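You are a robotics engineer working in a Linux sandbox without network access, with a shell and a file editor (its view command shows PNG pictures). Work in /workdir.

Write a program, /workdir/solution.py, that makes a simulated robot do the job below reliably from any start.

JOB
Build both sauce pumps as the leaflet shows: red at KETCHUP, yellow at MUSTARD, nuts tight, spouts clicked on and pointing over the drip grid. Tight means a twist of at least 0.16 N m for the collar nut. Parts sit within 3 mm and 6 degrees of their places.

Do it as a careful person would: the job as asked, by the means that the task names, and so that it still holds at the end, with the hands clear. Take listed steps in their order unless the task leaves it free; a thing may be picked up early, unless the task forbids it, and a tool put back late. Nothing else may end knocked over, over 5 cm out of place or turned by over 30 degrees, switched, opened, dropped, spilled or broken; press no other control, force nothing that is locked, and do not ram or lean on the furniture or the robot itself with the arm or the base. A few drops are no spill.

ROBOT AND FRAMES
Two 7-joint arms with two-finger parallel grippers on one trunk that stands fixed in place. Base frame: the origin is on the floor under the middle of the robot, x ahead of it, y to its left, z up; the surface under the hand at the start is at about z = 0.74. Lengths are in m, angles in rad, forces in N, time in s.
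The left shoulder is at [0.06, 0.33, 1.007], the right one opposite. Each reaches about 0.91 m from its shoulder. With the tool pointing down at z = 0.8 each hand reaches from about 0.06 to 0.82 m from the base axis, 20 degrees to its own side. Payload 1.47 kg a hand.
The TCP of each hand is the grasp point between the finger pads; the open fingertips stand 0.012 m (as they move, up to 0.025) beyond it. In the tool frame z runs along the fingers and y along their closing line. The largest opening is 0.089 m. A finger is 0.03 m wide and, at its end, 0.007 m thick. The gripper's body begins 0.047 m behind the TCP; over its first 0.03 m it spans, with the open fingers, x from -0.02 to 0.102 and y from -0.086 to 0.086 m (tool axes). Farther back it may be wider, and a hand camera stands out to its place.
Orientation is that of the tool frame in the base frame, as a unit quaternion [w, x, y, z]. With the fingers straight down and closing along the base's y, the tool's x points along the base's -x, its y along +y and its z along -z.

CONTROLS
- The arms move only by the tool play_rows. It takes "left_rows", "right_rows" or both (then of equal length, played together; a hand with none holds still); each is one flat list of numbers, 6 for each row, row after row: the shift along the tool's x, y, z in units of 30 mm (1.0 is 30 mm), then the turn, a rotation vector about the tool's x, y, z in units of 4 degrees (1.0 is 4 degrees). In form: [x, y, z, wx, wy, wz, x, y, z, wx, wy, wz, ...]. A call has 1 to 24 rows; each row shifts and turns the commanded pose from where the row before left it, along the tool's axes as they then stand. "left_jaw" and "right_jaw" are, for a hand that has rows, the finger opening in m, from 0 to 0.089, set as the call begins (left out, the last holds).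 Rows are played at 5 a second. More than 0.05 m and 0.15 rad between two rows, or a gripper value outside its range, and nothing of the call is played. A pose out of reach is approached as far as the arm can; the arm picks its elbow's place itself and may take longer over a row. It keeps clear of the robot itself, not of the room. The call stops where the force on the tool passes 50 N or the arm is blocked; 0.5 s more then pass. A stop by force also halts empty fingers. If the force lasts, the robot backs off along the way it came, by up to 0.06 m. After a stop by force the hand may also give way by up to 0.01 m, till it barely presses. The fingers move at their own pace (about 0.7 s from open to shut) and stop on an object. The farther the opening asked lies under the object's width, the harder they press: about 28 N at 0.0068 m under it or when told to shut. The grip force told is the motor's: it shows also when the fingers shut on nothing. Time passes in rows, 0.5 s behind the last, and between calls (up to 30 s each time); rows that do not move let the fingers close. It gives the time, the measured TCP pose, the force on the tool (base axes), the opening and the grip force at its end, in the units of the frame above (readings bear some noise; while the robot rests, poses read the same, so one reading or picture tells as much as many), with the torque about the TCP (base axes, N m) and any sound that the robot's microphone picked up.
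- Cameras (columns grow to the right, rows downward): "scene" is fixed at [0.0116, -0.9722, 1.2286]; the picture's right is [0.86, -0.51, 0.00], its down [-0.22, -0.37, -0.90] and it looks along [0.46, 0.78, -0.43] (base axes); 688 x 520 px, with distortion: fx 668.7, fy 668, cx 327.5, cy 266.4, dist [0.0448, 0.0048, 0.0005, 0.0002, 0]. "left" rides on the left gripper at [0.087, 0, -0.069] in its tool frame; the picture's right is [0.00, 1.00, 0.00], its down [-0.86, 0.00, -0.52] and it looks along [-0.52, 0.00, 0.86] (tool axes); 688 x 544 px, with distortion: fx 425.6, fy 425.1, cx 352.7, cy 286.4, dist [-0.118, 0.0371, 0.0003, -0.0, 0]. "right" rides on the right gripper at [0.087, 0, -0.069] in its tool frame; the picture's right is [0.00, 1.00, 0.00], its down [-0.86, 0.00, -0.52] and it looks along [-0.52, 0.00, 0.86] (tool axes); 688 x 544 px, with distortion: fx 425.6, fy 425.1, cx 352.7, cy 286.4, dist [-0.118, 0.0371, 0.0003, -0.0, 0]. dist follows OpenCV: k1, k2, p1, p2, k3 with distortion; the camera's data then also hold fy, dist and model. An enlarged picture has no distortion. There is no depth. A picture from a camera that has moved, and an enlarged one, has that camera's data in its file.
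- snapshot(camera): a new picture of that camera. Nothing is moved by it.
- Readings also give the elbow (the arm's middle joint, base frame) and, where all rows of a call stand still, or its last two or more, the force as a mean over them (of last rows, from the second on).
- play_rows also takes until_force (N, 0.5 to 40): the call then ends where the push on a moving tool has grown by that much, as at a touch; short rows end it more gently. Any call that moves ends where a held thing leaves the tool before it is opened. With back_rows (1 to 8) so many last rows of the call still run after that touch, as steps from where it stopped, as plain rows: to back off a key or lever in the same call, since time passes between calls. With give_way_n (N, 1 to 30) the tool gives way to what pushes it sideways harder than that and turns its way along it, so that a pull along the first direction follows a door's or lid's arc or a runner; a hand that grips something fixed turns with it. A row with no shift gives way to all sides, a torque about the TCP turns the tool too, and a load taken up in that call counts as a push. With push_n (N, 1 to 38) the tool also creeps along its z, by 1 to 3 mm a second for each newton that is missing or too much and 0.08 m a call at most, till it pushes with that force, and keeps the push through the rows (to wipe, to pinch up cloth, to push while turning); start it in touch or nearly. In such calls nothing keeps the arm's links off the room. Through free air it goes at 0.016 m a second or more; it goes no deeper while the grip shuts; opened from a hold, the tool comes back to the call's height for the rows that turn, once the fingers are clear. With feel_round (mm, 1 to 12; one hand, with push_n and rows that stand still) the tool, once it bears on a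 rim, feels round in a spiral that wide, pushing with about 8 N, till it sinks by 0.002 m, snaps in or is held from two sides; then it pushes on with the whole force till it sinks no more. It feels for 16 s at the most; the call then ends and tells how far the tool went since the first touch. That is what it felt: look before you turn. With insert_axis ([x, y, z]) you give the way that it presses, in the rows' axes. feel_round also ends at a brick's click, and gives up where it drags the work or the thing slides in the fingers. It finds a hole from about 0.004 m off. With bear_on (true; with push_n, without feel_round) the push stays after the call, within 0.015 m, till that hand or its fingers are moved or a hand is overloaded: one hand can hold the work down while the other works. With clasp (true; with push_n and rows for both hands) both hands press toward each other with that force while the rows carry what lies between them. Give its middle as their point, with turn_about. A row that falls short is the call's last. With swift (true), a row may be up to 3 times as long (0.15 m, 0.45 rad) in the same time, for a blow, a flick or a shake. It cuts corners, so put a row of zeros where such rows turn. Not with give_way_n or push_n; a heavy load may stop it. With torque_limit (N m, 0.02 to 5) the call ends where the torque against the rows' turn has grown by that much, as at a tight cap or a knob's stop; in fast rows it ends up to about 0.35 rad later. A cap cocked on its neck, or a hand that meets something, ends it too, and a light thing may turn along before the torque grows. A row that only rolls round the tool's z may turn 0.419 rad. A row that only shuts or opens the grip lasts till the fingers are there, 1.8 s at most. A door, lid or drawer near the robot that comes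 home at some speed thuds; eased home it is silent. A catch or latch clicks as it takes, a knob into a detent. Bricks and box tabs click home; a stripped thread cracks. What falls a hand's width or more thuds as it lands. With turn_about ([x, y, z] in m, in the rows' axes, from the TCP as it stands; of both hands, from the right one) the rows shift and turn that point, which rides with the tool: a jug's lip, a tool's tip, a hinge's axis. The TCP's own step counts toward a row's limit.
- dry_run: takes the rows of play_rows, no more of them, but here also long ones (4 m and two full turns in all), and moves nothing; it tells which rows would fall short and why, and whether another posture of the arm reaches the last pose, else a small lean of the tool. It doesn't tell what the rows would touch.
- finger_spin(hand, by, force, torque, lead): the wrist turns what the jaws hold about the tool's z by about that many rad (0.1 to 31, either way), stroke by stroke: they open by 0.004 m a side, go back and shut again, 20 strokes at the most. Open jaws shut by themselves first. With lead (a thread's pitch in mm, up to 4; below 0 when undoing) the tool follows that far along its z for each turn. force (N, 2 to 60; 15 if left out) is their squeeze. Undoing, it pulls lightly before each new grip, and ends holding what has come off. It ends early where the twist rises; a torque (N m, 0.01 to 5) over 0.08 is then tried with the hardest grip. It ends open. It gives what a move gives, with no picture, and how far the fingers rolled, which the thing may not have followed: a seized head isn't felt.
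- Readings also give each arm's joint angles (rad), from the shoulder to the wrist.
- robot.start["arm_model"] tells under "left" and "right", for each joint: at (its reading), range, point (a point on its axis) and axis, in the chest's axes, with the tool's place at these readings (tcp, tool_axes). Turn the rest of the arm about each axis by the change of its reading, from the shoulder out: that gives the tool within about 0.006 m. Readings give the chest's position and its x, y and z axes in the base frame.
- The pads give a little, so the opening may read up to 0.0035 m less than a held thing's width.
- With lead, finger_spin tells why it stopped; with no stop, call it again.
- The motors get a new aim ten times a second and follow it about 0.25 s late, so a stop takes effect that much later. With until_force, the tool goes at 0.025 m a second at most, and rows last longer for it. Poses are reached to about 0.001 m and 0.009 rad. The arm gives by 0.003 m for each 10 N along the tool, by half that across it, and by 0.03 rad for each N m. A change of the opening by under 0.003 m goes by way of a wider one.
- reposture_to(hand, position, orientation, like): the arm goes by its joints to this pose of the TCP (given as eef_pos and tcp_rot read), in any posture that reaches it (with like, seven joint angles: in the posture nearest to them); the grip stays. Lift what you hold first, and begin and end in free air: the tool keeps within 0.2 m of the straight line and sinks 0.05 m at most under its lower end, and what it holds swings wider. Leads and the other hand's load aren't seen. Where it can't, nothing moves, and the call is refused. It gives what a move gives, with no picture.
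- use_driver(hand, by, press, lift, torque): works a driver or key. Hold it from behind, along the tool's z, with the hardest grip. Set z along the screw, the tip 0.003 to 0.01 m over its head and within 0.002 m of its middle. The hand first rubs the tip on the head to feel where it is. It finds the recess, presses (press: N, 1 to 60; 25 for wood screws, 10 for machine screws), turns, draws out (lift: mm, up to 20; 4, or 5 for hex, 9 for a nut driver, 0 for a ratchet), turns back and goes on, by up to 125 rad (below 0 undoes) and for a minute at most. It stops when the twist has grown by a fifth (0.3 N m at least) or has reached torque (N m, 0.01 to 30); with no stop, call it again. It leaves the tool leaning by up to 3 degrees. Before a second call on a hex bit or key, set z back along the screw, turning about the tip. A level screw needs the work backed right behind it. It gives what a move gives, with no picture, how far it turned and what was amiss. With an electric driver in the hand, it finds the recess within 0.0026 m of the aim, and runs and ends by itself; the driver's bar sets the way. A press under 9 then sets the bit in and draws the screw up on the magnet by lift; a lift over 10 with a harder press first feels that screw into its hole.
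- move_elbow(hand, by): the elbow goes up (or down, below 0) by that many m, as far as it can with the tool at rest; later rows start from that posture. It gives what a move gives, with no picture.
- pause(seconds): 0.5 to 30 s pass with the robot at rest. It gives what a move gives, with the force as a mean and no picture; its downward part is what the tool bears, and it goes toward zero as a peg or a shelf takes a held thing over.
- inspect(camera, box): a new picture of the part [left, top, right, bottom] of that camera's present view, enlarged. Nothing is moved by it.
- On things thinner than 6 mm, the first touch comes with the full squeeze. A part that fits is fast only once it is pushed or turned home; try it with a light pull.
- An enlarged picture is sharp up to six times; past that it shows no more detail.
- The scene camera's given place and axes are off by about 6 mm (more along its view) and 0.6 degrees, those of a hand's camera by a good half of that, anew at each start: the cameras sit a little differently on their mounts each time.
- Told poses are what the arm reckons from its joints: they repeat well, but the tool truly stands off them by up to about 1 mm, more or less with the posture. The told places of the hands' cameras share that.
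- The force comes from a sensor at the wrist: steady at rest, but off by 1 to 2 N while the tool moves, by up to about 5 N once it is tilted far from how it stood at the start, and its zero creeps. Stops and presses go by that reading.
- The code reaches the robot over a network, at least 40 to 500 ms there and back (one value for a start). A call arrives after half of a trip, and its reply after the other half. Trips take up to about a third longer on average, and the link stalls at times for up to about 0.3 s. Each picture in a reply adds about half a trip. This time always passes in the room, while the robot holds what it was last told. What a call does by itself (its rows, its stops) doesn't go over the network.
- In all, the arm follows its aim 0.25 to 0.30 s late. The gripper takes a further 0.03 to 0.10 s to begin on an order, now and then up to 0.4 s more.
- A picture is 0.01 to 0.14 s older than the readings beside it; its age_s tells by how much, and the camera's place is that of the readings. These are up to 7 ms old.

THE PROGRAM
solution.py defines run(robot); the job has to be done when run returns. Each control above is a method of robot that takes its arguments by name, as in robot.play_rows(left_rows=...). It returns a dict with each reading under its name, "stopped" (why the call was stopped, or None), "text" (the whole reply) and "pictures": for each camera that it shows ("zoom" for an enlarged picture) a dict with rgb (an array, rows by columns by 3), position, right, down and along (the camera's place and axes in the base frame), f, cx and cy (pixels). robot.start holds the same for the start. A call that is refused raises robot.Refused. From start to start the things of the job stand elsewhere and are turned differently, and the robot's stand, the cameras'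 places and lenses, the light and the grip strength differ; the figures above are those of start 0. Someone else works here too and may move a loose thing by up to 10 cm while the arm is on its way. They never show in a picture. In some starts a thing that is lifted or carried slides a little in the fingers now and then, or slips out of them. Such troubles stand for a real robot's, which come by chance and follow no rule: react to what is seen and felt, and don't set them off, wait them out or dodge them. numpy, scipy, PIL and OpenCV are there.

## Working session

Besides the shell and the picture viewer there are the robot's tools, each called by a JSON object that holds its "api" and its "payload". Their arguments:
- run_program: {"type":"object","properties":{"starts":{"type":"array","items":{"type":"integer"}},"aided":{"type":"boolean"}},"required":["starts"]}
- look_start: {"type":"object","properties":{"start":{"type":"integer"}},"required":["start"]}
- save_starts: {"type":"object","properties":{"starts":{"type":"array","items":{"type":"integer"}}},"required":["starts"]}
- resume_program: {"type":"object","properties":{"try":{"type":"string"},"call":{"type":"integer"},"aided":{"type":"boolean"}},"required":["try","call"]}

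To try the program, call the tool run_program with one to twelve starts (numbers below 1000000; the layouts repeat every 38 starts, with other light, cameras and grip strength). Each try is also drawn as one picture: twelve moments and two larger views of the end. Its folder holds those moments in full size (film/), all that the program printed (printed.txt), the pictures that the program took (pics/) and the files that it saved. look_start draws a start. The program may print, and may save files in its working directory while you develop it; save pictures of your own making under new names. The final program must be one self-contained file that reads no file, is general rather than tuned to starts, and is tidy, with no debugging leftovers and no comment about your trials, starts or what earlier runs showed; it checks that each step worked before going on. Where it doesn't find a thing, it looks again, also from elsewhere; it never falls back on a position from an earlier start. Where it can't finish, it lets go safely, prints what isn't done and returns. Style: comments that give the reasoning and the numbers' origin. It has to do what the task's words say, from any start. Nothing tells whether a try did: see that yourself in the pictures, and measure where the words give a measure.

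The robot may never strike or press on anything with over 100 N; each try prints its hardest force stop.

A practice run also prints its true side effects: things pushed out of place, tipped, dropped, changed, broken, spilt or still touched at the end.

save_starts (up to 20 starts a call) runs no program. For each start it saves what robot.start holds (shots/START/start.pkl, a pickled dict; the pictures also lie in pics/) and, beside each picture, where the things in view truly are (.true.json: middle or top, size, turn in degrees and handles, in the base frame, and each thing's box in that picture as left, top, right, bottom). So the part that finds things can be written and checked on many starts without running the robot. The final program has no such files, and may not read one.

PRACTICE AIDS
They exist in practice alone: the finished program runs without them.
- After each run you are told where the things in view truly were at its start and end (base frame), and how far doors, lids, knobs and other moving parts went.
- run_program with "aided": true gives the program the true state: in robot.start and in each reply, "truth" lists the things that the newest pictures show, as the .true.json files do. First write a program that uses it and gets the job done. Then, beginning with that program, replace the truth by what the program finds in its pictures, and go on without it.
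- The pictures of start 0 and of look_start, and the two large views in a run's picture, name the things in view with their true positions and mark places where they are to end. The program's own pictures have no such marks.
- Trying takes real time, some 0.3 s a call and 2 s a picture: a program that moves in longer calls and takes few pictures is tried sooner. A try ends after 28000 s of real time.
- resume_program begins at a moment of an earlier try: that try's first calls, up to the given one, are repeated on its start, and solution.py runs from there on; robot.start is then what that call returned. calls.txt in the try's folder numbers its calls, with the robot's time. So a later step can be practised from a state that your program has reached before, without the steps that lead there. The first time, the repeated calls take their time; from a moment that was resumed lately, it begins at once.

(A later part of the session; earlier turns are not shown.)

```bash
cd /workdir; cat src/f_hand.py src/g_planner.py
```

```text
# ---------------------------------------------------------------- the hands

# Palm, body, motor, camera, its bracket and the wrist, in the tool frame; from the task's
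# figures and from pictures of one hand taken by the other.
GRIPPER = [block((-22, 22), (-53, 53), (-77, -47)), block((-34, 34), (-52, 52), (-150, -77)),
           block((-60, -28), (-22, 22), (-124, -78)), block((68, 104), (-22, 22), (-92, -47)),
           block((35, 80), (-12, 12), (-130, -80)), drum(50, -290, -150)]
UPPER_ARM, FOREARM, WRIST, WRIST_OFFSET = 0.298, 0.350, 0.2468, 0.076  # from the arm model
REACH = UPPER_ARM + FOREARM - 0.010  # a straight arm follows its rows badly
MAX_ROLL = 2.75                      # the last joint stops at 3.05 rad


def between(a, b, step=0.04):
    """Poses along the straight way from a to b, each within one row's limit of the last."""
    spin = rotvec(b.R @ a.R.T)
    count = int(max(np.linalg.norm(b.p - a.p) / step, np.linalg.norm(spin) / 0.13)) + 1
    return [Pose(a.p + (b.p - a.p) * s, turn(spin * s) @ a.R) for s in np.arange(1, count + 1) / count]


class Hand:
    """One arm with its gripper and its camera.  pose is the measured, target the commanded one."""

    def __init__(self, robot, side):
        self.robot, self.side = robot, side
        model, chest = robot.start['arm_model'][side], np.array(robot.start['chest position'])
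        self.model_joints, self.limits = np.array(model['at']), np.array(model['range'])
        self.model_pose = Pose(model['tcp'] + chest, np.array(model['tool_axes']).T)
        self.pivots, self.axes = model['point'] + chest, np.array(model['axis'])
        self.shoulder = self.pivots[0]
        self.thing = self.hold = None  # what it holds, and that thing's pose in the tool frame
        self.held_width = 0.0          # the jaws' reading on it
        self.likeness = None           # that thing's edges as they showed when it was gripped
        self.clicked = False           # whether a snap has been heard
        self.read(robot.start)
        self.target = self.pose
        self.mount = np.zeros(6)
        self.lens = View(robot.start['pictures'][side], self.mount)
        self.camera_seat = self.pose.inverse() @ self.lens.told

    def read(self, reply):
        position, quaternion, force, moment, self.width, joints = (reply[f'{self.side}_{name}'] for name in (
            'eef_pos', 'tcp_rot', 'force', 'moment', 'gripper_width', 'joint angles'))
        self.pose = Pose(position, Rotation.from_quat(np.roll(quaternion, -1)).as_matrix())
        self.force, self.moment, self.joints = np.array(force), np.array(moment), np.array(joints)
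        self.stopped = reply.get('stopped')
        self.clicked |= 'heard: snap' in reply.get('text', '')

    def call(self, control, target=None, **arguments):
        try:
            reply = getattr(self.robot, control)(**arguments)
        except self.robot.Refused as refusal:
            CALLS[0] += 1; log('REFUSED', control, refusal)  #DBG
            raise Refusal(f'the {self.side} arm refused a move: {refusal}') from refusal
        self.read(reply)
        self.target = target or self.target
        lagging = np.linalg.norm(self.pose.p - self.target.p) > 0.0025 and 'push_n' not in arguments
        if self.stopped or lagging:
            self.target = self.pose
        trace(self, control, arguments, reply)  #DBG
        if self.has_lost_hold():
            raise Slip(f'the {self.thing} slipped out of the fingers')
        return reply

    def has_lost_hold(self):
        return self.thing and self.width < max(self.held_width / 2, self.held_width - 0.005)

    def torque_about(self, point, idle_force, idle_moment):
        """The torque about a point that has come on the tool since those readings."""
        return self.moment - idle_moment + np.cross(self.pose.p - point, self.force - idle_force)

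    # What the arm can do.

    def forward(self, joints):
        """The tool's pose, and the joints' pivots and axes, at these joint angles."""
        moved, pivots, axes = Pose(), [], []
        for pivot, axis, angle in zip(self.pivots, self.axes, joints - self.model_joints):
            pivots.append(moved @ pivot)
            axes.append(moved.R @ axis)
            moved = moved @ Pose().turned(axis * angle, pivot)
        return moved @ self.model_pose, np.array(pivots), np.array(axes)

    def bearing(self, point):
        return compass(point - self.shoulder)

    def roll(self, pose):
        """About where the last joint stands in that pose."""
        return wrap(self.bearing(pose @ (-WRIST * UP)) - pose.yaw)

    def wrist(self, pose):
        """Where the forearm ends: beside the tool's axis, on the shoulder's side."""
        point, axis = pose @ (-WRIST * UP), pose.R[:, 2]
        back = self.shoulder - point
        return point + WRIST_OFFSET * unit(back - (back @ axis) * axis)

    def stretch(self, pose):
        return np.linalg.norm(self.wrist(pose) - self.shoulder)

    def reaches(self, pose):
        ahead = pose @ (-WRIST * UP) - self.shoulder
        return (self.stretch(pose) < REACH and abs(self.roll(pose)) < MAX_ROLL
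                and np.hypot(ahead[0], ahead[1]) > 0.2 and ahead[0] > 0.1)  # nearer, the elbow is fully bent

    def drawn_in(self, pose):
        """The pose, moved toward the shoulder as far as the arm's reach demands."""
        for _ in range(3):
            pose = pose.shifted(-max(self.stretch(pose) - REACH, 0) * level(self.bearing(self.wrist(pose))))
        return pose

    def posture(self, pose, like=None):
        """Joint angles for a pose, near like or else with the elbow straight up; None if there are none."""
        sense, free = self.axes[0, 2], [0, 1, 3, 4, 5, 6]
        joints = np.array([sense * self.bearing(self.wrist(pose)), 0, 0, 2.0, 0, 1.1, sense * self.roll(pose)] if like is None else like)
        for _ in range(40):
            now, pivots, axes = self.forward(joints)
            miss = np.r_[pose.p - now.p, 0.3 * rotvec(pose.R @ now.R.T)]
            if np.linalg.norm(miss) < 2e-4:
                return joints if (np.abs(joints - self.limits.mean(1)) < np.ptp(self.limits, axis=1) / 2).all() else None
            J = np.c_[np.cross(axes, now.p - pivots), 0.3 * axes][free].T
            change = J.T @ np.linalg.solve(J @ J.T + 1e-4 * np.eye(6), miss)
            joints[free] += change / max(1.0, np.abs(change).max() / 0.4)
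        return None

    def forearm(self, pose):
        """Points along the underside of the forearm, which is about 0.1 m thick."""
        wrist = self.wrist(pose)
        back, length = unit(self.shoulder - wrist), np.linalg.norm(self.shoulder - wrist)
        cosine = min((FOREARM ** 2 + length ** 2 - UPPER_ARM ** 2) / (2 * FOREARM * length), 1.0)
        side = unit(np.cross(back, UP))
        along = turn(np.arccos(cosine) * side) @ back
        belly = [0.055 * (np.sin(a) * side - np.cos(a) * UP) for a in np.linspace(-1.5, 1.5, 7)]
        return (wrist + np.arange(-0.03, 0.25, 0.02)[:, None, None] * along + belly).reshape(-1, 3)

    # Moves.

    def follow(self, poses, jaw=None, still=1, **options):
        """Play the poses as rows, then so many rows at rest."""
        poses = poses + (poses or [self.target])[-1:] * still
        if jaw is not None:
            options[f'{self.side}_jaw'] = float(jaw)
        for first in range(0, len(poses), 24):
            batch = poses[first:first + 24]
            steps = [a.inverse() @ b for a, b in zip([self.target] + batch, batch)]
            rows = np.ravel([np.r_[s.p / 0.03, rotvec(s.R) / np.radians(4)] for s in steps])
            self.call('play_rows', batch[-1], **{f'{self.side}_rows': rows.tolist()}, **options)
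            if self.stopped:
                break

    def move(self, pose, jaw=None):
        """A straight move through free air."""
        for _ in range(2):
            self.follow([self.drawn_in(p) for p in between(self.target, pose)], jaw)
            if not self.stopped:
                return
            if 'left the tool' not in self.stopped:  # that is also told of a thing merely pressed on
                break
        raise Setback(f'the {self.side} hand was stopped: {self.stopped}')

    def lower(self, pose, force=4.0, gently=0.0):
        """Straight to that pose, or to a touch.  The force reads up to 2 N off in motion.  The arm
        stops 0.3 s late, so it covers the first stretch, gently, at only 5 mm a second."""
        start, way = self.target, unit(pose.p - self.target.p)
        slow = np.arange(0.001, min(gently, np.linalg.norm(pose.p - start.p)), 0.001)
        poses = [start] + [start.shifted(s * way) for s in slow]
        self.follow(poses[1:] + between(poses[-1], pose, 0.005), until_force=force)
        if self.stopped:
            self.target = Pose(self.pose.p, pose.R)
        return bool(self.stopped)

    def stir(self, middle):
        """Spiral inward.  That draws a loose ring round the held part to the spiral's middle,
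        if the play between the two is 1 to 2.5 mm."""
        spiral = np.linspace(0.0027, 0.001, 36)[:, None] * level(np.arange(36) * np.pi / 6)
        self.follow([middle] + [middle.shifted(s) for s in spiral] + [middle], still=4)

    def aimed(self, pose):
        """The pose to ask for, so that the held part's foot comes where that pose would put it.
        The arm lands about 0.3 mm off anew with each move, but keeps a lean of up to 9 mrad."""
        return pose.shifted((self.target.R - self.pose.R) @ self.hold.p)

    def swing(self, pose):
        """By the joints; where the arm refuses that, along the same way by rows."""
        joints = self.posture(pose)
        if joints is None:
            raise Setback(f'the {self.side} arm has no posture for its way')
        try:
            self.call('reposture_to', pose, hand=self.side, position=pose.p.tolist(), like=joints.tolist(),
                      orientation=np.roll(Rotation.from_matrix(pose.R).as_quat(), 1).tolist())
        except Refusal:
            way = [self.target] + [self.forward(q)[0] for q in np.linspace(self.joints, joints, 12)[1:-1]] + [pose]
            self.follow(sum((between(a, b) for a, b in zip(way, way[1:])), []))
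        if self.stopped and 'left the tool' not in self.stopped:
            raise Setback(f'the {self.side} hand was stopped: {self.stopped}')

    def set_jaw(self, opening):
        self.follow([], opening, still=4)

    # Pictures.

    def lens_at(self, pose):
        """The camera as it would stand with the tool in that pose."""
        self.lens.told = pose @ self.camera_seat
        self.lens.remount(self.mount)
        return self.lens

    def look(self, points=None):
        """A picture; enlarged round these points if there are any."""
        self.call('pause', seconds=0.5)  # a picture may be 0.14 s older than its camera's pose
        if points is None:
            picture = self.robot.snapshot(camera=self.side)['pictures'][self.side]
        else:
            size, pixels = np.array(self.lens.rgb.shape[1::-1]), self.lens_at(self.pose).project(points)
            low, high = np.clip([pixels.min(0), pixels.max(0)], 0, size)
            least = 0.00018 / self.lens.pixel(points.mean(0))  # finer pixels show more than the shapes know
            half = size / 2 * np.clip(((high - low) / size).max(), min(least, 1), 1)
            middle = np.clip((low + high) / 2, half, size - half)
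            box = [int(round(b)) for b in np.r_[middle - half, middle + half]]
            picture = self.robot.inspect(camera=self.side, box=box)['pictures']['zoom']
        view = View(picture, self.mount)
        view.cover(finger_solids(self.width), self.pose)
        CALLS[0] += 1; keep(self, view, picture); self.call('pause', seconds=0.5) if TRUTH and points is not None else 0  #DBG
        return view


# ---------------------------------------------------------------- choosing grips

# tips: the fingertips' heights over the part's foot; width: what the jaws read on it;
# openings: to get round it; shifts: how far off the pads' middle it may sit, the last being
# how far a leaning hand takes it toward the fingers' low corner; lean: the most it may be
# inserted with; headings, offsets: the hand's turn on it, and its axis along the closing line.
# Of each choice the first is the safest.
Grip = namedtuple('Grip', 'tips width openings shifts lean headings offsets', defaults=((0, 7, 11), 0.6, (0.0,), (0,)))
GRIPS = {
    'grid': Grip((9,), 32, (35,), (0, 5), 0.45, (np.pi / 2,)),       # by its three middle slats
    'jar': Grip((78,), 5.7, (30, 18), (0, 4), 0.3, (0.0,), (-43.7, 43.7)),  # by its wall: it is wider than the jaws
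    'lid': Grip((12,), 46, (58, 52)),                                # by its neck
    'cylinder': Grip((99.5,), 32, (44, 38)),                         # above its flange
    'ball': Grip((2,), 16, (28, 21), (0, 7, 12)),
    'spring': Grip((35,), 22.5, (34, 29)),
    'plunger': Grip((80,), 12, (28, 20)),
    'nut': Grip((3,), 43.5, (56, 49)),
    'ring': Grip((2,), 22, (34, 27)),
    'spout': Grip((6, 15), 34, (46, 40), (0, 6), 0.45,               # with its tube between the fingers
                  (0.0, np.pi, -0.45, 0.45, np.pi - 0.45, np.pi + 0.45)),
}
TILTS = (0.0, 0.15, -0.15, 0.3, -0.3, 0.45, -0.45, 0.6, -0.6, 0.75, 0.9)
BODY = np.concatenate([solid.cloud() for solid in GRIPPER])
# Where a fallen part can be pinched: a frame across whose z the fingers close, and the width.
CROSSWISE = turn([0, np.pi / 2, 0])
BARRELS = {
    'lid': [(Pose(), 84)],
    'cylinder': [(Pose(z * UP), 31) for z in (0.062, 0.04)],
    'spring': [(Pose(z * UP), 22.5) for z in (0.03, 0.042)],
    'plunger': [(Pose(z * UP), 12) for z in (0.062, 0.04, 0.08)],
    'nut': [(Pose(0.0095 * UP), 43.5), (Pose(0.0095 * UP, CROSSWISE), 19)],
    'ring': [(Pose(0.007 * UP), 22), (Pose(0.007 * UP, CROSSWISE), 14)],
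    'spout': [(Pose(0.015 * UP), 34), (Pose([0.04, 0, 0.02025], CROSSWISE), 9.3), (Pose(0.015 * UP, CROSSWISE), 30)],
}
# A part that is let go at this lean drops onto its foot: half of the angle at which it would
# topple, and more for the lid, which is a disc.
RIGHTING = {'grid': 0.0, 'jar': 0.3, 'lid': 1.3, 'cylinder': 0.12, 'spring': 0.18, 'plunger': 0.12,
            'nut': 0.6, 'ring': 0.5, 'spout': 0.42}
BACK_OFF = Pose(-0.05 * UP)  # along the tool, till the fingers are clear of such a part

# A place is a part's pose with how far the hand must rise straight up from it.  A route takes
# a part between two places in one grasp (the tool's pose in the part's frame), spun at each.
Place = namedtuple('Place', 'pose rise', defaults=(0.04,))
Route = namedtuple('Route', 'cost hand grasp opening first_spin last_spin')
Rescue = namedtuple('Rescue', 'hand grasp width opening release')


def spun(angle):
    return Pose(R=turn(angle * UP))


def grasps(kind, tilt):
    """The ways to hold an upright part at this tilt, as (cost, grasp, opening)."""
    grip = GRIPS[kind]
    shifts = [-np.sign(tilt) * grip.shifts[-1]] if tilt else sorted({k * s for s in grip.shifts for k in (-1, 1)})
    for tips, shift, heading, offset, opening in product(grip.tips, shifts, grip.headings, grip.offsets, grip.openings):
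        height = tips + (15 + shift * np.sign(tilt)) * abs(np.sin(tilt))  # the finger is 30 mm wide
        R = aim(heading, tilt)
        grasp = Pose(height * MM * UP - R @ [shift * MM, offset * MM, fingertip(grip.width * MM)], R)
        cost = (abs(tilt) + 2 * tilt ** 2 + (0.3 if tilt else 0.05 * abs(shift)) + 0.4 * abs(np.sin(2 * heading))
                + 0.7 * grip.openings.index(opening) + 0.3 * grip.tips.index(tips))
        yield cost, grasp, opening * MM


def pinches(kind):
    """The ways to hold a part that lies anyhow, as (cost, grasp, width, opening)."""
    grip, spins = GRIPS[kind], np.arange(24) * np.pi / 12
    for tilt in TILTS if kind in ('grid', 'jar', 'lid') else ():
        for cost, grasp, opening in grasps(kind, tilt):
            for spin in spins[::12] if kind == 'grid' else spins:
                yield 0.3 * cost, spun(spin) @ grasp, grip.width * MM, opening
    for rank, (barrel, width) in enumerate(BARRELS.get(kind, ())):
        width, cloud = width * MM, np.r_[SHAPES[kind].cloud, np.concatenate(FALLEN[kind].edges)[:, :3]]
        for spin, pitch, shift, depth in product(spins, spins, (0, -0.006, 0.006, -0.011, 0.011), (0.01, 0.004)):
            R = aim(spin, pitch)
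            grasp = barrel @ Pose(-R @ [shift, 0, fingertip(width) - depth], R)
            x, y, z = (grasp.inverse() @ cloud).T  # wider sections must stay clear of the fingers
            if not ((np.abs(x) < 0.0165) & (np.abs(y) > width / 2 + 0.001) & (z < fingertip(width) + 0.001)).any():
                for cost, play in ((0, 0.016), (0.5, 0.008)):
                    yield 0.3 * rank + cost + 30 * (abs(shift) + 0.01 - depth), grasp, width, min(width + play, 0.089)


def tilt_of(tool):
    return np.arccos(np.clip(-tool.R[2, 2], -1, 1))


def releases(kind, grasp):
    """Poses over the origin in which to let a part go, with their costs.  Best is upright, or
    leaning so that the tool stands steeper.  Else on its side or its head, for another grip."""
    shape, away = SHAPES[kind], unit(grasp.R[:, 2] * [1, 1, 0])
    options = [(share * RIGHTING[kind], 0.0, 0.6 * share ** 2) for share in (0, 0.5, 1)] + [(np.pi, 0.0, 9.0)]
    options += [(RIGHTING[kind], 0.012, 1.0)] if kind == 'lid' else [(np.pi / 2, 0.0, 4.0)]  # on edge, the lid would roll
    for lean, drop, cost in options:
        pose = Pose().turned(lean * np.cross(UP, away), shape.radius * away)
        pose = pose.shifted((drop - (pose @ shape.corners)[:, 2].min()) * UP)
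        yield cost + (30 * pose.p[2] if cost == 4.0 else 0), pose


class Planner:
    """Finds poses in which an arm reaches and touches nothing.  Things count as upright
    columns, so where the hand has room it also has room to come straight down."""

    def __init__(self, bench, hands):
        self.bench, self.hands = bench, hands

    def room(self, hand, opening, part=None, place=None):
        """Gives a function: how near the hand, and what it holds, comes to anything in a pose.
        Working at a thing, the fingers are meant to be near that and the stack that bears it."""
        things = self.bench.things
        tips = [solid.cloud() for solid in finger_solids(opening)]
        at = part and Thing(part.kind, place)
        if at:
            things = [t for t in things if t is not part] + [at]
            near = [t for t in things if t.kind in GRIPS and apart(t.pose.p, at.pose.p) < 0.012]
        else:
            near = []
            tips += [hand.hold @ hand.thing.shape.cloud] if hand.thing else []
        tips, table = np.concatenate(tips), [[0, 0, 0, 9, 9, 0, TABLE]]
        columns = np.concatenate([table] + [t.columns() for t in things])
        others = np.concatenate([table] + [t.columns() for t in things if t not in near])
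        if at:  # the fingertips may come close to what it rests on
            others = others[others[:, 6] > (place @ at.shape.corners)[:, 2].min() + 0.0015]

        def measure(pose):
            fingers = gap(pose @ tips, others)
            return fingers and min(fingers, gap(pose @ BODY, columns), gap(hand.forearm(pose), columns))
        return measure

    def best_spin(self, hand, thing, place, grasp, opening, limit=np.inf):
        """The cheapest turn of a grasp about the part's axis, as (cost, spin)."""
        options = []
        for spin in np.arange(0, 2 * np.pi - 0.01, PERIOD.get(thing.kind, np.pi / 12)):
            pose = place.pose @ spun(spin) @ grasp
            top = pose.shifted(place.rise * UP)
            if hand.reaches(pose) and hand.reaches(top):
                stretch = max(hand.stretch(pose), hand.stretch(top))
                options.append((0.1 * abs(hand.roll(pose)) + 15 * max(stretch - 0.59, 0), spin, pose))
        best, room = (limit, None), None
        for cost, spin, pose in sorted(options, key=lambda o: o[0]):
            if cost >= best[0]:
                break
            room = room or self.room(hand, opening, thing, place.pose)
            free = room(pose)
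            cost += 3 * max(1 - free / 0.012, 0) ** 2
            if free > 0.0025 and cost < best[0] and hand.posture(pose) is not None:
                best = cost, spin
        return best

    def route(self, thing, start, end, lean=1.0, hands=None):
        """The cheapest route between two places (or from one, with end None); None if none is."""
        ways = [(*way, hand) for tilt in TILTS if abs(tilt) <= lean for way in grasps(thing.kind, tilt)
                for hand in hands or self.hands]
        best = None
        for cost, grasp, opening, hand in sorted(ways, key=lambda w: w[0]):
            limit, spins = best.cost if best else np.inf, []
            for place in (start, end):
                more, spin = self.best_spin(hand, thing, place, grasp, opening, limit - cost) if place else (0, 0)
                cost, spins = cost + more, spins + [spin]
                if spin is None:
                    break
            else:
                best = Route(cost, hand, grasp, opening, *spins)
        return best

    def admits(self, hand, thing, pose, grasp, opening, margin):
        """Whether the hand can come along its axis onto a part in that pose."""
        way = [pose @ grasp @ Pose(share * BACK_OFF.p) for share in (0, 0.5, 1)]
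        return (all(map(hand.reaches, way)) and min(map(self.room(hand, opening, thing, pose), way)) > margin
                and all(hand.posture(tool) is not None for tool in way[::2]))

    def rescue(self, thing):
        """The cheapest way to take a fallen part and let it go at a free spot; None if none is."""
        def clears(tool, opening, floor):
            fingers = np.concatenate([solid.corners() for solid in finger_solids(opening)])
            return tilt_of(tool) < 1.35 and (tool @ fingers)[:, 2].min() > floor + 0.001 and (tool @ BODY)[:, 2].min() > floor + 0.008

        floor, options = (thing.pose @ thing.shape.corners)[:, 2].min(), []
        for cost, grasp, width, opening in pinches(thing.kind):
            tool = thing.pose @ grasp
            if tilt_of(tool) < 1.35 and abs(tool.R[2, 1]) < 0.6 and clears(tool, opening, floor):
                cost += tilt_of(tool) ** 2 + 2 * abs(tool.R[2, 1])
                ends = [(cost + more + 0.7 * tilt_of(pose @ grasp) ** 2, grasp, width, opening, pose)
                        for more, pose in releases(thing.kind, grasp) if clears(pose @ grasp, opening, 0)]
                options += sorted(ends, key=lambda o: o[0])[:2]
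        spots = list(islice(self.spots(thing, thing.pose.p, yaws=np.arange(12) * np.pi / 6), 240))
        columns, failures = self.bench.columns(spare=[thing]), Counter()
        for cost, grasp, width, opening, release in sorted(options, key=lambda o: o[0]):
            for hand in sorted(self.hands, key=lambda h: apart(h.shoulder, thing.pose.p)):
                manner = hand, round(tilt_of(release @ grasp), 1), round(release.R[2, 2], 1)  # like ways fail alike
                if failures[manner] < 3 and self.admits(hand, thing, thing.pose, grasp, opening, 0.003):
                    for pose in (spot.pose @ release for spot in spots):
                        if (abs(hand.roll(pose @ grasp)) < 1.2 and sideways(pose @ thing.shape.cloud, columns).min() > 0.008
                                and self.admits(hand, thing, pose, grasp, opening, 0.007)):
                            log(f'  rescue {thing} cost {cost:.2f} {hand.side} w{width * 1e3:.0f}/{opening * 1e3:.0f} tool', thing.pose @ grasp, '->', pose @ grasp, 'part', pose)  #DBG
                            return Rescue(hand, grasp, width, opening, pose)
                    failures[manner] += 1

    def can_take(self, thing):
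        return self.rescue(thing) if thing.fallen else self.route(thing, Place(thing.pose), None)

    def blocker(self, thing):
        """The loose neighbour without which a hand could get at the part, if there is one."""
        loose = [t for t in self.bench.all(*GRIPS) if not t.pump and not t.fallen and t is not thing]
        for other in sorted(loose, key=lambda t: apart(t.pose.p, thing.pose.p))[:4]:
            without = Planner(Bench(t for t in self.bench.things if t is not other), self.hands)
            if without.can_take(thing) and self.can_take(other):
                return other

    def spots(self, thing, toward, yaws=None):
        """Free places to set a thing down, the handiest first.  All that lies between the
        things on the table is table too."""
        feet = [t.pose @ t.shape.corners for t in self.bench.all('tray', 'stand')] + [[t.pose.p] for t in self.bench.things]
        hull = cv2.convexHull(np.concatenate(feet)[:, :2].astype(np.float32))
        points = lattice(np.arange(0.25, 0.85, 0.02), np.arange(-0.6, 0.6, 0.02), [TABLE])
        points = points[[cv2.pointPolygonTest(hull, tuple(p[:2]), True) > thing.shape.radius + 0.015 for p in points]]
        columns = self.bench.columns(spare=[thing])
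        free = sideways(points, columns) - thing.shape.radius
        elbow_room = free[:, columns[:, 6] > TABLE + 0.03].min(1, initial=0.08)
        cost = apart(points, thing.pose.p) + apart(points, toward) - 4 * elbow_room - 4 * free.min(1, initial=0.025)
        chosen = []
        for i in np.argsort(cost):
            if free[i].min() > 0.01 and all(apart(points[i], other) > 0.05 for other in chosen):
                chosen.append(points[i])
                for yaw in np.arange(0, PERIOD.get(thing.kind, 0.1), np.pi / 4) if yaws is None else yaws:
                    pose = Pose(points[i]).at_height(self.bench.floor(points[i])) @ spun(yaw)
                    if sideways(pose @ thing.shape.cloud, columns).min() > 0.008:
                        yield Place(pose)

    def relay(self, thing, end, later):
        """A spot and the route to it, from where the planner later can take the part to its end."""
        best = None
        for count, spot in enumerate(self.spots(thing, end.pose.p)):
            first = self.route(thing, Place(thing.pose), spot)
            second = first and later.route(thing, spot, end, GRIPS[thing.kind].lean)
            if second and (not best or first.cost + second.cost < best[0]):
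                best = first.cost + second.cost, spot, first
            if count > (8 if best else 40):
                break
        return best
```

```bash
cd /workdir; cat src/h_work.py
```

```text
# ---------------------------------------------------------------- getting about and looking

class Worker:
    """Moves the hands over the bench, and keeps what is known of the bench up to date."""

    def __init__(self, robot):
        self.hands = [Hand(robot, 'right'), Hand(robot, 'left')]
        self.bench = Bench()
        self.planner = Planner(self.bench, self.hands)
        self.parked = []
        self.first_views = []
        self.misses = []  # where the fingers did not find what the pictures showed

    def park(self, hand):
        """High up at its own side, out of the other arm's way."""
        if hand not in self.parked:
            side = np.sign(hand.shoulder[1])
            self.travel(hand, Pose([0.27, 0.58 * side, 1.13], aim(0.9 * side)))
            self.parked.append(hand)

    def go(self, hand, goal, jaw=None):
        """To a pose in free air, once the other hand is out of the way."""
        for other in self.hands:
            if other is not hand:
                self.park(other)
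        self.parked = [other for other in self.parked if other is not hand]
        self.travel(hand, goal, jaw)

    def travel(self, hand, goal, jaw=None):
        """Straight if the way is short and clear; else over everything by the joints, and down.
        A part is carried in short legs, each no higher than it has to be."""
        room, way = self.planner.room(hand, max(hand.width, jaw or 0)), between(hand.target, goal, 0.015)
        short = apart(hand.pose.p, goal.p) < 0.15 and abs(hand.roll(goal) - hand.roll(hand.pose)) < 0.7
        if not short or min(map(room, way)) < min(room(hand.pose), room(goal), 0.015) - 0.002:
            last = hand.posture(hand.drawn_in(goal))
            if hand.thing and last is not None:
                for joints in np.linspace(hand.joints, last, 2 + int(apart(hand.pose.p, goal.p) / 0.15))[1:-1]:
                    self.hop(hand, hand.forward(joints)[0].at_height(hand.target.p[2]), room)
            self.hop(hand, goal, room)
        if np.linalg.norm(hand.target.p - goal.p) > 1e-4 or short or jaw:
            hand.move(goal, jaw)

    def hop(self, hand, goal, room):
        """Up to the lowest height from which the swing to over the goal is clear, and across.
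        The joints don't keep quite in step, so a wide swing may sag, by 0.05 m at the most."""
        shares = np.linspace(0, 1, 25)
        for z in np.arange(min(hand.pose.p[2], goal.p[2]), 1.3, 0.015):
            start, end = (hand.drawn_in(p.at_height(max(z, p.p[2]))) for p in (hand.target, goal))
            first, last = hand.posture(start, hand.joints), hand.posture(end)
            if last is None:
                continue
            first = hand.joints if first is None else first
            sags = min(0.02 * np.abs(last - first)[:6].max(), 0.05) * np.sqrt(np.abs(np.sin(np.pi * shares)))
            if all(room(hand.forward(first + share * (last - first))[0].shifted(-sag * UP)) > 0.028 for share, sag in zip(shares, sags)):
                if start.p[2] > hand.pose.p[2] + 0.002:
                    hand.move(start)
                return hand.swing(end)
        raise Setback(f'the {hand.side} hand finds no clear way')

    def overlook(self, hand, eye, tilt=CAMERA_TILT, points=None):
        """A picture from about there, in a list that is empty if the camera can't get there."""
        room = self.planner.room(hand, hand.width)
        for z in np.arange(eye[2], 1.3, 0.04):
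            for lean in (tilt, 0.35, 0.15):  # near the shoulder the wrist needs the room
                R = aim(hand.bearing(eye), lean)
                pose = hand.drawn_in(Pose(np.r_[eye[:2], z] - R @ CAMERA, R)).shifted(-0.001 * level(hand.bearing(eye)))
                if hand.reaches(pose) and room(pose) > 0.028:
                    self.go(hand, pose)
                    return [hand.look(points)]
        return []

    def survey(self, hand, height=0.45, rows=3):
        """Overlapping pictures of the hand's half of the table.  From 0.45 m the fingers
        clear everything, the leaflet included, and every spot shows in two or more."""
        ys = (-0.62, -0.14) if hand.side == 'right' else (0.5, 0.06)
        xs, views = np.linspace(0.36, 0.76, rows), []
        if hand.width < 0.08:
            self.go(hand, hand.target, 0.089)  # open fingers hide the least
        for column, y in enumerate(np.linspace(*ys, rows)):
            for x in xs[::-1] if column % 2 else xs:
                views += self.overlook(hand, np.array([x, y, TABLE + height]))
        return views

    def look_round(self, place, half=None):
        """Pictures of a place from four sides, enlarged to half on either side of it if given."""
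        hand = min(self.hands, key=lambda h: apart(h.shoulder, place) + 0.1 * (h in self.parked))
        ahead, views = level(hand.bearing(place)), []
        points = half and place + lattice([-half, half], [-half, half], [0])
        for along, across in ((1, 1), (1, -1), (-1, -1), (-1, 1)):
            eye = place + 0.075 * along * ahead + 0.085 * across * np.cross(UP, ahead) + 0.26 * UP
            views += self.overlook(hand, eye, 0.4 - 0.28 * along, points)  # the place shows above the fingers
        return views

    def calibrate(self, hand, views):
        """Look down on the nearest jar from four sides, by rolling the wrist."""
        for jar in sorted(sight_jars(views), key=lambda pose: apart(pose.p, hand.shoulder))[:2]:
            bearing, top, near = hand.bearing(jar.p), jar.p + SHAPES['jar'].height * UP, []
            for tilt in np.arange(0, 0.7, 0.05):
                lean = turn(tilt * np.cross(level(bearing), UP))
                poses = [Pose(top + 0.1 * lean @ UP, lean @ aim(bearing + k * np.pi / 4)) for k in (-3, -1, 1, 3)]
                if hand.stretch(poses[0]) < REACH - 0.008:
                    break
            above = poses[0].shifted(0.12 * UP - 0.06 * level(bearing))
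            self.go(hand, above)
            for pose in poses:
                hand.move(pose)
                near.append(hand.look())
            hand.move(Pose(above.p, hand.pose.R))
            around = np.concatenate([view.colours(jar @ SHAPES['jar'].visible(circle(58, 0), view.eye - jar.p)[:, :3])
                                     for view in near])
            jar = jar.at_height(TRAY_FLOOR if is_colour('teal', around).sum() > is_colour('pale', around).sum() else TABLE)
            far = [view for view in views if len(view.colours(top[None])) and apart(view.eye, top) < 0.3]
            mount, quality = calibrate(near, far, jar)
            log('calibrated', hand.side, jar, (mount * 1e3).round(2), round(quality, 2))  #DBG
            if quality > 0.8:
                hand.mount = mount
                for view in views:
                    view.remount(mount)
                return True
        return False

    def take_stock(self):
        """Survey the table with both hands, calibrate their cameras and find all things."""
        views = []
        for hand in self.hands:
            for _ in range(3):
                own = self.survey(hand)
                self.bench.things = list(filter(None, [find_leaflet(views + own)]))
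                if self.calibrate(hand, own):
                    break
            else:
                raise Setback(f'the {hand.side} camera could not be calibrated on a jar')
            views += own
        self.bench.things = list(filter(None, [find_leaflet(views)]))
        self.recognise(views, LARGE)
        self.recognise(views, WANTED, CLEAR)
        self.find(views)
        self.first_views = views

    def recognise(self, views, kinds, least=0.45, extra=0):
        """Add the missing things of these kinds that the views show upright, and give them."""
        eyes, added = np.array([view.eye for view in views]), []
        corners = eyes.min(0) - 0.2, eyes.max(0) + 0.2
        coarse, fine = Plan(views, *corners, 0.0024), Plan(views, *corners, 0.0012)
        for kind in kinds:
            count = WANTED.get(kind, 2) - len(self.bench.all(kind))
            if count > 0:
                added += self.bench.detect(coarse if kind in LARGE else fine, kind, count + extra, least)
        for thing in added: log('found', thing, thing.pose, versus(thing))  #DBG
        return added

    def review(self, views):
        """Follow what has been nudged, and forget the parts that no longer stand where they did."""
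        for thing in [t for t in self.bench.all('tray', *FALLEN) if not t.pump]:
            if not thing.fallen and (pose := self.bench.refit(views, thing)):
                thing.pose = pose
            else:
                self.bench.things.remove(thing)
        self.recognise(views, ['tray'])
        if not any(self.bench.refit(views, stand) for stand in self.bench.all('stand')):
            known, self.bench.things = self.bench.things, self.bench.all('leaflet')
            found, self.bench.things = self.recognise(views, ['stand']), known
            if not self.bench.all('stand'):
                self.bench.things += found
            elif found:
                self.shift_stand(found[0].pose)

    @property
    def stand(self):
        return self.bench.all('stand')[0]

    def shift_stand(self, pose):
        """The stand stands loose, and all that is built goes where it goes."""
        change = pose @ self.stand.pose.inverse()
        for thing in [self.stand] + [t for t in self.bench.things if t.pump]:
            thing.pose = change @ thing.pose

    def examine(self, kind, places):
        """Look closely for a part at these places; add the best find, and tell whether there is one.
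        Parts earn merits of 0.35 to 0.8, look-alikes seldom over 0.4."""
        searcher, best = Searcher(self.bench, kind), (0.28, None)
        for place in places:
            views = self.look_round(place, SHAPES[kind].reach + 0.03)
            for view in views: SHOTS[[s['call'] for s in SHOTS].index(view.number)].update(what='examine', kind=kind, place=place, truth=list(TRUTH))  #DBG
            note(); checkpoint(self)  #DBG
            merit, thing = searcher.identify(views, place)
            log(f'  examined {kind} c{CALLS[0]} {merit:.2f}', *((thing, thing.pose, f'{thing.pose.R[2, 2]:.2f}', versus(thing)) if thing else ()))  #DBG
            if thing:
                merit -= 0.1 * sum(apart(thing.middle, miss) < 0.02 for miss in self.misses)
                best = max(best, (merit, thing), key=lambda found: found[0])
            if best[0] > 0.5:
                break
        self.bench.things += filter(None, best[1:])
        return best[1] is not None

    def find(self, views):
        """Examine the places where the views may show a missing part."""
        for kind in FALLEN if views else ():
            while kind in self.bench.missing():
                standing = self.recognise(views, [kind], extra=2)
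                self.bench.things = [t for t in self.bench.things if t not in standing]
                if not self.examine(kind, chain((t.middle for t in standing), Searcher(self.bench, kind).suspects(views))):
                    break

    def search(self, near=None):
        """Look for what is missing: for news since the first survey, then round where it was
        last and round the stand, then everywhere from lower down."""
        views = sum((self.survey(hand) for hand in sorted(self.hands, key=self.parked.count)), [])
        for view in views:
            view.earlier = next((old for old in self.first_views if np.linalg.norm(old.eye - view.eye) < 0.004), None)
        log('SEARCH', [v.number for v in views], sum(v.earlier is not None for v in views)); checkpoint(self)  #DBG
        self.review(views)
        self.find(views)
        for place in [t.middle for t in self.bench.all('stand')] + ([] if near is None else [np.r_[near[:2], TABLE + 0.03]]):
            if self.bench.missing():
                self.find(self.look_round(place))
        for hand in self.hands:
            if self.bench.missing():
                self.find(self.survey(hand, 0.3, 4))

    def vantage(self, hand, R, focus, shape, pose):
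        """A pose, with the axes R if it can be, from which most of a shape shows, from near by."""
        room, options = self.planner.room(hand, hand.width), []
        screens = finger_solids(hand.width)
        if hand.thing:
            screens += [Solid(hand.hold @ s.pose, s.half + 0.002, s.is_round) for s in hand.thing.shape.solids]
        whole = sum(map(len, shape.edges)) or 80
        for handicap, axes in ((0.0, R), (0.25, aim(hand.bearing(focus), 0.4))):
            for ahead, aside, distance in lattice([0.0, 0.02, 0.045], [0, -0.03, 0.03], [0.07, 0.1, 0.13, 0.17, 0.22]):
                tool = Pose(focus - axes @ [ahead, aside, distance], axes)
                if hand.reaches(tool) and room(tool) > 0.015:
                    lens = hand.lens_at(tool)
                    points = shape.outline(pose, lens.eye)[:, :3]
                    pixels = lens.project(points)
                    shown = ((pixels > 15) & (pixels < np.array(lens.rgb.shape[1::-1]) - 15)).all(1)
                    for screen in screens:
                        shown &= ~screen.hides(tool.inverse() @ points, CAMERA)
                    options.append((shown.sum() / whole - 1.5 * distance - 5 * abs(aside) - handicap, tool))
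        if not options:
            raise Setback(f'the {hand.side} hand has no room to look')
        return max(options, key=lambda option: option[0])[1]

    def measure(self, hand, thing, R, focus=None, leeway=None):
        """Look at a thing from close by and update its pose.  Tells whether it was there."""
        focus = thing.pose @ (thing.shape.height * UP) if focus is None else focus
        shape = self.bench.as_seen(thing, focus)
        self.go(hand, self.vantage(hand, R, focus, shape, thing.pose))
        outline = shape.outline(thing.pose, hand.lens_at(hand.pose).eye)[:, :3]
        view = hand.look((outline[:, None] + lattice([-0.01, 0.01], [-0.01, 0.01], [0])).reshape(-1, 3))
        if hand.thing:
            view.cover(hand.thing.shape.solids, hand.pose @ hand.hold, 0.004)
        pose = thing.pose
        # Round parts are searched finely throughout: their rims lie close enough to be mixed up.
        for half, step in ((0.0075, 0.0015), (0.0016, 0.0004)) if thing.kind in PERIOD else ((0.0075, 0.0003),):
            yaws = spread(half / 0.08, step / 0.08) if thing.kind in PERIOD else [0.0]
            shifts = lattice(spread(half, step), spread(half, step), [0])
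            pose = scan([view], shape, [pose.turned(yaw * UP, focus) for yaw in yaws], shifts, step)
        leeway = leeway or [0.01, 0.01, 0, 0, 0, 0.1 * (thing.kind in PERIOD)]
        pose, (share,) = fit([view], shape, right_slat([view], pose) if thing.kind == 'grid' else pose, leeway, Pose(focus))
        colour = colour_of([view], shape, pose, 0.3)
        log(f'  measure {thing} c{view.number} share {share:.2f} {colour}', pose, 'moved', ((pose.p - thing.pose.p) * 1e3).round(1), versus(thing, pose)); note(kind=thing.kind, pose=pose, before=thing.pose, what='measure', share=share)  #DBG
        if LENIENT and (off := truth_off(thing, thing.pose)) is not None and np.linalg.norm(off[:2]) < 0.008 and abs(off[2]) < 0.003 and (share < 0.45 or not colour or np.linalg.norm(truth_off(thing, pose)[:2]) > 0.0028):  #DBG
            log('  LENIENT', off * 1e3); thing.pose = thing.pose.shifted(off * [1, 1, 0] + [-0.0004, 0.0008, 0]); return True  #DBG
        if share < 0.45 or not colour or thing.colour not in (None, colour):
            return False
        thing.pose = pose
        return True

    def find_held(self, hand, shape):
        """A picture of the held part, the pose in which a shape fits it there, and how well.
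        On the pads the part can slide and pitch, but hardly move otherwise."""
        before, kind = hand.pose @ hand.hold, hand.thing.kind
        view = hand.look(np.concatenate([before @ solid.corners(0.008) for solid in hand.thing.shape.solids]))
        pivot, pose = hand.pose @ Pose((fingertip(hand.width) - 0.005) * UP), before
        for half, step in ((0.01, 0.001), (0.0012, 0.0003)):
            pitches = spread(half * 20, step * 20)
            shifts = lattice(spread(half, step), [0], spread(half, step)) @ pivot.R.T
            pose = scan([view], shape, [pose.turned(a * pivot.R[:, 1], pivot.p) for a in pitches], shifts, step)
        leeway = [0.005, 0.0005, 0.005, 0.01, 0.05, 0.02 * (kind in PERIOD)]
        kept, slid = (fit([view], shape, start, leeway, pivot) for start in (before, pose))
        pose, (share,) = slid if slid[1] > kept[1] + 0.1 else kept
        change = hand.pose.inverse() @ pose @ hand.hold.inverse()  #DBG
        log(f'  held {hand.thing} c{view.number} share {kept[1][0]:.2f}/{slid[1][0]:.2f} foot', (((hand.pose.inverse() @ pose).p - hand.hold.p) * 1e3).round(1), 'grip', ((change @ (hand.pose.inverse() @ pivot.p) - hand.pose.inverse() @ pivot.p) * 1e3).round(1), 'turn', np.degrees(rotvec(change.R)).round(1), 'fit', versus(hand.thing, pose), 'dead', versus(hand.thing, hand.pose @ hand.hold)); note(kind=hand.thing.kind, pose=pose, before=hand.pose @ hand.hold, what='ref' if shape is hand.thing.shape else 'gauge', share=share)  #DBG
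        return view, pose, share

    def memorise(self, hand):
        """Note how the part looks in the fingers while its pose is still known.  The ball's
        mirror images and the spring's like coils would mislead, and their seats forgive a slide."""
        hand.likeness = None
        if hand.thing.kind not in ('ball', 'spring'):
            view, pose, share = self.find_held(hand, hand.thing.shape)
            if share > 0.4:
                hand.likeness = Likeness(view, hand.thing.shape, pose, hand.pose @ hand.hold)

    def gauge(self, hand):
        """Follow a slide in the fingers, and tell of it.  Under 1.5 mm the grip is the surer."""
        if hand.likeness and len(hand.likeness.rows) > 20:
            _, pose, share = self.find_held(hand, hand.likeness)
            hold, corners = hand.pose.inverse() @ pose, hand.thing.shape.corners
            if share > 0.45 and np.abs(hold @ corners - hand.hold @ corners).max() > 0.0015:
                hand.hold = hold
                return True
        return False
```

```bash
cd /workdir; sed -n 1,250p src/i_job.py
```

```text
# ---------------------------------------------------------------- the job

# The leaflet's steps in their order.  on: what the part is centred on.  Then the height of its
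# foot over the table where it can first touch, where the fingers let go, and where it rests.
# Ball and spring are let go at the cylinder's mouth, which is narrower than a finger.
Step = namedtuple('Step', 'on entry release rest')
STEPS = {
    'grid': Step('stand', 66, 8, 8),
    'jar': Step('stand', 66, 8, 8),
    'lid': Step('jar', 108, 101, 101),
    'cylinder': Step('lid', 123, 31, 31),
    'ball': Step('cylinder', 143, 143.5, 35),
    'spring': Step('cylinder', 143, 110.5, 36.5),
    'plunger': Step('cylinder', 143, 92, 92),
    'nut': Step('plunger', 192, 143.5, 135),
    'ring': Step('plunger', 192, 148.5, 148.5),
    'spout': Step('plunger', 192, 180, 180),
}
NUT_HOME = TABLE + 0.1295  # the nut's foot once it is screwed down
NUT_PITCH = 0.002
PATIENCE = 6               # setbacks at one step before it is given up
PATIENCE = 3  #DBG
TIGHT = 0.18               # N m; the task's 0.16 and the wrist sensor's noise




class Pump:
    def __init__(self, colour, x):
        self.colour, self.x = colour, x  # its well's place along the stand
        self.parts = {}


class Job(Worker):
    def __init__(self, robot):
        super().__init__(robot)
        self.pumps, self.last_seen = [], None

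    def read_labels(self):
        """KETCHUP is printed on red and MUSTARD on yellow, on the wall in front of each well."""
        stand, views, votes = self.stand.pose, self.first_views, 0
        for look_again in (False, True):
            if look_again:
                front = stand @ [0, -0.2, 0.35]
                views = self.overlook(min(self.hands, key=lambda h: apart(h.shoulder, front)), front)
            for side in (-1, 1):
                label = stand @ (lattice(side * WELL_X + spread(36, 4), [-31], [37, 46, 55]) * MM)
                for view in self.bench.views_of(views, label.mean(0) - 0.004 * stand.R[:, 1]):
                    rgb = view.colours(label)
                    votes += side * (is_colour('red', rgb).sum() - is_colour('yellow', rgb).sum())
            log('labels', votes)  #DBG
            if abs(votes) > 30:
                self.pumps = [Pump('red', np.sign(votes) * WELL_X), Pump('yellow', -np.sign(votes) * WELL_X)]
                return
        raise Setback('the labels on the stand could not be read')

    def seat(self, kind, pump, height):
        """A part's pose at that height over its seat: on what it goes into, as last measured."""
        stand, base = self.stand.pose, pump.parts.get(STEPS[kind].on)
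        point = stand @ (np.array([0, RECESS_Y, 0] if kind == 'grid' else [pump.x, WELL_Y, 0]) * MM)
        R = stand.R @ turn(-np.pi / 2 * UP) if kind == 'spout' else stand.R
        return Pose(base.pose @ (base.shape.height * UP) if base else point, R).at_height(TABLE + height * MM)

    def goal(self, kind, pump):
        step = STEPS[kind]
        return Place(self.seat(kind, pump, step.release), (step.entry - step.release + 14) * MM)

    def loose(self, kind, colour=None):
        return [t for t in self.bench.all(kind) if not t.pump and not t.fallen and t.colour in (None, colour or t.colour)]

    # Taking and setting down.

    def take(self, hand, thing, tool, before, width, opening):
        """Go from the pose before onto the part, shut the fingers, and check that they hold it."""
        self.go(hand, before, opening)
        if hand.lower(tool) and np.linalg.norm(hand.pose.p - tool.p) > 0.0025:
            trouble = 'met something at'
        else:
            hand.set_jaw(0.0)
            if abs(hand.width - width) < 0.003:
                hand.thing, hand.hold, hand.held_width = thing, hand.pose.inverse() @ thing.pose, hand.width
                # The fingers centre the part along their closing line; along the pads it stays put.
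                hand.hold.p[1] = (tool.inverse() @ thing.pose).p[1]
                hand.likeness = None
                return self.bench.things.remove(thing)
            hand.set_jaw(opening)
            trouble = 'did not close on'
        hand.move(before)
        if thing.fallen or any(apart(thing.middle, miss) < 0.005 for miss in self.misses):
            self.forget(thing)
        self.misses.append(thing.middle)
        raise Setback(f'the fingers {trouble} the {thing}')

    def pick(self, thing, route):
        hand, grip, spin = route.hand, GRIPS[thing.kind], spun(route.first_spin)
        if not self.measure(hand, thing, (thing.pose @ spin @ route.grasp).R):
            self.forget(thing)
            raise Setback(f'the {thing} is not where it was seen')
        tool = thing.pose @ spin @ route.grasp
        above = tool.shifted((thing.shape.height - grip.tips[0] * MM + 0.01) * UP)
        self.take(hand, thing, tool, above, grip.width * MM, route.opening)
        hand.hold = hand.hold @ spin
        self.memorise(hand)
        hand.move(hand.target.shifted(0.035 * UP))  # clear of the trays' rims and holders

    def let_go(self, hand, opening):
        thing, hand.thing = hand.thing, None
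        thing.pose = hand.pose @ hand.hold
        self.bench.things.append(thing)
        hand.set_jaw(opening)
        hand.move(hand.target.shifted((thing.shape.height - GRIPS[thing.kind].tips[0] * MM + 0.012) * UP))

    def stand_up(self, thing, rescue):
        """Take a fallen part, turn it in the air, let it go at a free spot, and see how it stands."""
        hand, tool = rescue.hand, thing.pose @ rescue.grasp
        self.take(hand, thing, tool, tool @ BACK_OFF, rescue.width, rescue.opening)
        hand.move(hand.target.shifted(0.035 * UP))
        tool = rescue.release @ hand.hold.inverse()
        self.go(hand, tool.shifted(0.015 * UP))
        hand.lower(tool.shifted(-0.004 * UP), 2.5, 0.02)
        log('  release', hand.pose @ hand.hold, versus(thing, hand.pose @ hand.hold))  #DBG
        hand.thing, self.last_seen = None, rescue.release.p
        hand.set_jaw(rescue.opening)
        hand.move(hand.target @ BACK_OFF)
        hand.move(hand.target.shifted((2 * thing.shape.reach) * UP))
        if self.examine(thing.kind, [rescue.release @ thing.shape.middle]):
            self.last_seen = None

    def forget(self, thing):
        self.bench.things.remove(thing)
        self.last_seen = thing.pose.p

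    def set_down(self, hand, pose, opening):
        """Stand the held part at a free place."""
        thing = hand.thing
        self.go(hand, pose.shifted(0.035 * UP) @ hand.hold.inverse())
        self.gauge(hand)
        goal = pose @ hand.hold.inverse()
        hand.move(goal.shifted(0.02 * UP))
        hand.lower(goal.shifted(-0.0015 * UP), 3.0)
        self.let_go(hand, opening)
        thing.pose = pose

    def foresee(self, kind):
        """A planner for the table as it will be once that step is done."""
        kinds = list(STEPS)[:list(STEPS).index(kind) + 1]
        built = [Thing(k, self.seat(k, pump, STEPS[k].rest)) for k in kinds for pump in self.pumps]
        return Planner(Bench([t for t in self.bench.things if t.kind not in kinds] + built), self.hands)

    def hemmed_in(self, steps):
        """A part to move now, because the growing pumps will make it, or one behind it, hard to reach."""
        for kind in steps:
            later = self.foresee(kind)
            for thing in self.loose(kind):
                then = later.route(thing, Place(thing.pose), None)
                if not then or then.cost > 2.5:
                    now = self.planner.route(thing, Place(thing.pose), None)
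                    if now and (not then or now.cost < then.cost - 1):
                        return thing
                    if not then and (other := self.planner.blocker(thing)):
                        return other

    def relay(self, thing, pump):
        """Move a part to where a hand can take it in a way that suits its seat."""
        pump = next((p for p in self.pumps if p.colour == thing.colour), pump)
        plan = self.planner.relay(thing, self.goal(thing.kind, pump), self.foresee(thing.kind))
        if not plan:
            raise Setback(f'no hand can move the {thing}')
        _, spot, route = plan
        log(f'RELAY {thing}', thing.pose, '->', spot.pose, route.hand.side, route.grasp, round(plan[0], 2))  #DBG
        self.pick(thing, route)
        self.set_down(route.hand, spot.pose @ spun(route.last_spin), route.opening)

    # Building.

    def sight_seat(self, kind, pump, route):
        """Measure what the part goes into, with the hand turned as it will be for that."""
        seat = self.seat(kind, pump, STEPS[kind].entry) @ spun(route.last_spin)
        focus = seat.at_height(TABLE + 0.015).p if kind == 'grid' else seat.p
        return self.measure(route.hand, pump.parts.get(STEPS[kind].on, self.stand), (seat @ route.grasp).R, focus)

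    def insert(self, pump, route, sighted):
        """Lower the held part onto its seat.  If it won't go in, measure both again."""
        hand, kind = route.hand, route.hand.thing.kind
        for attempt in range(3 if hand.likeness else 1):  # a part that can't be gauged is better gripped anew
            if (attempt or not sighted) and not self.sight_seat(kind, pump, route):
                self.last_seen = self.stand.pose.p
                raise Setback(f'the {STEPS[kind].on} is not where it was seen')
            goal = self.goal(kind, pump)
            above = goal.pose.shifted(goal.rise * UP) @ spun(route.last_spin)
            self.go(hand, above @ hand.hold.inverse())
            if self.gauge(hand):
                hand.move(above @ hand.hold.inverse())
            log('  above', hand.pose @ hand.hold, versus(hand.thing, hand.pose @ hand.hold))  #DBG
            home, hand.clicked = (above @ hand.hold.inverse()).shifted(-goal.rise * UP), False
            if self.press_home(hand, hand.aimed(home)):
                for force in (10.0, 20.0) if kind == 'spout' else ():
                    if not hand.clicked:
                        hand.lower(hand.target.shifted(-0.01 * UP), force, 0.01)
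                return self.centre(hand, pump)
            hand.move(hand.target.at_height(home.p[2] + goal.rise))
        raise Setback(f'the {hand.thing} does not go in')

    def press_home(self, hand, home):
        """Down to the pose.  A part that catches is lifted clear and tried where its seat is
        then likeliest; sliding would only drag the loose parts below along."""
        kind, goal = hand.thing.kind, home
        beyond = {'ball': 0.0, 'spring': 0.0, 'nut': 0.008, 'spout': 0.006}.get(kind, 0.0015)
        guard = 6.0 if kind in ('grid', 'jar', 'lid') else 3.0  # more would tip a tall part in the fingers
        play = 0.0014 if kind == 'cylinder' else 0.0009          # from how far off a part finds its way in
        sense = 1 if STEPS[kind].on == 'plunger' else -1        # a hole goes toward what it bears on, a peg away
        offsets = lattice(spread(0.0036, 0.0003), spread(0.0036, 0.0003), [0])
        odds, finds = np.exp(-(apart(offsets, 0) / 0.002) ** 2), np.exp(-(apart(offsets[:, None], offsets) / play) ** 4)
        hand.follow([], still=4)
        for attempt in range(12):
            idle = hand.force, hand.moment
            hand.lower(goal.shifted(-beyond * UP), guard, 0.016 if attempt else 0.032)
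            left = hand.pose.p[2] - home.p[2]
            if left < 0.002:
                log(f'  depth left {left * 1e3:.1f} after {attempt}', ((hand.pose.p - home.p) * 1e3)[:2].round(1))  #DBG
                return True
            if kind == 'cylinder' and 0.07 < left < 0.089:
                # It catches on a step inside the lid; 89.3 mm from home only its narrow nose is in there.
                log(f'  stir {left * 1e3:.1f}', ((hand.pose.p - home.p) * 1e3)[:2].round(1))  #DBG
                hand.stir(goal.shifted(0.0893 * UP))
                continue
            hand.follow([hand.target.shifted(-0.0015 * UP)], still=4)
            # The wrist tells to about 8 mm where the part bears, and so on which side the seat lies.
            side = sense * np.cross(UP, hand.torque_about((hand.pose @ hand.hold).p, *idle)) / max((hand.force - idle[0])[2], 3.0)
            log(f'  caught {left * 1e3:.1f}', ((hand.pose.p - home.p) * 1e3)[:2].round(1), (hand.force - idle[0]).round(1), (side * 1e3)[:2].round())  #DBG
            ways = offsets - (hand.pose.p - home.p) * [1, 1, 0]
            odds *= (1.1 - finds[apart(ways, 0).argmin()]) * np.exp(unit(ways) @ side / max(0.012, np.linalg.norm(side) / 1.5))
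            goal = home.shifted(offsets[(finds @ odds).argmax()])
            clear = hand.target.p[2] + 0.007
            hand.follow([hand.target.at_height(clear), goal.at_height(clear)], still=4)
        return False

    def centre(self, hand, pump):
        """Jar, lid and cylinder each have 1.5 mm of play; keep that from adding up."""
        off = (self.seat('jar', pump, 0).p - (hand.pose @ hand.hold).p) * [1, 1, 0]
        if hand.thing.kind not in ('grid', 'ball', 'spring') and np.linalg.norm(off) > 0.001:
            hand.lower(hand.target.shifted(off), 3.0, 0.005)

    def look_into(self, hand, pump):
        """What lies in a pump's cylinder.  From above, the ball is a plain disc with a glint over
        twice as bright as the floor round it; the spring, mirrored in that disc, mottles it."""
        mouth = self.seat('ball', pump, STEPS['ball'].entry)
        R = aim(hand.bearing(mouth.p), CAMERA_TILT)
```

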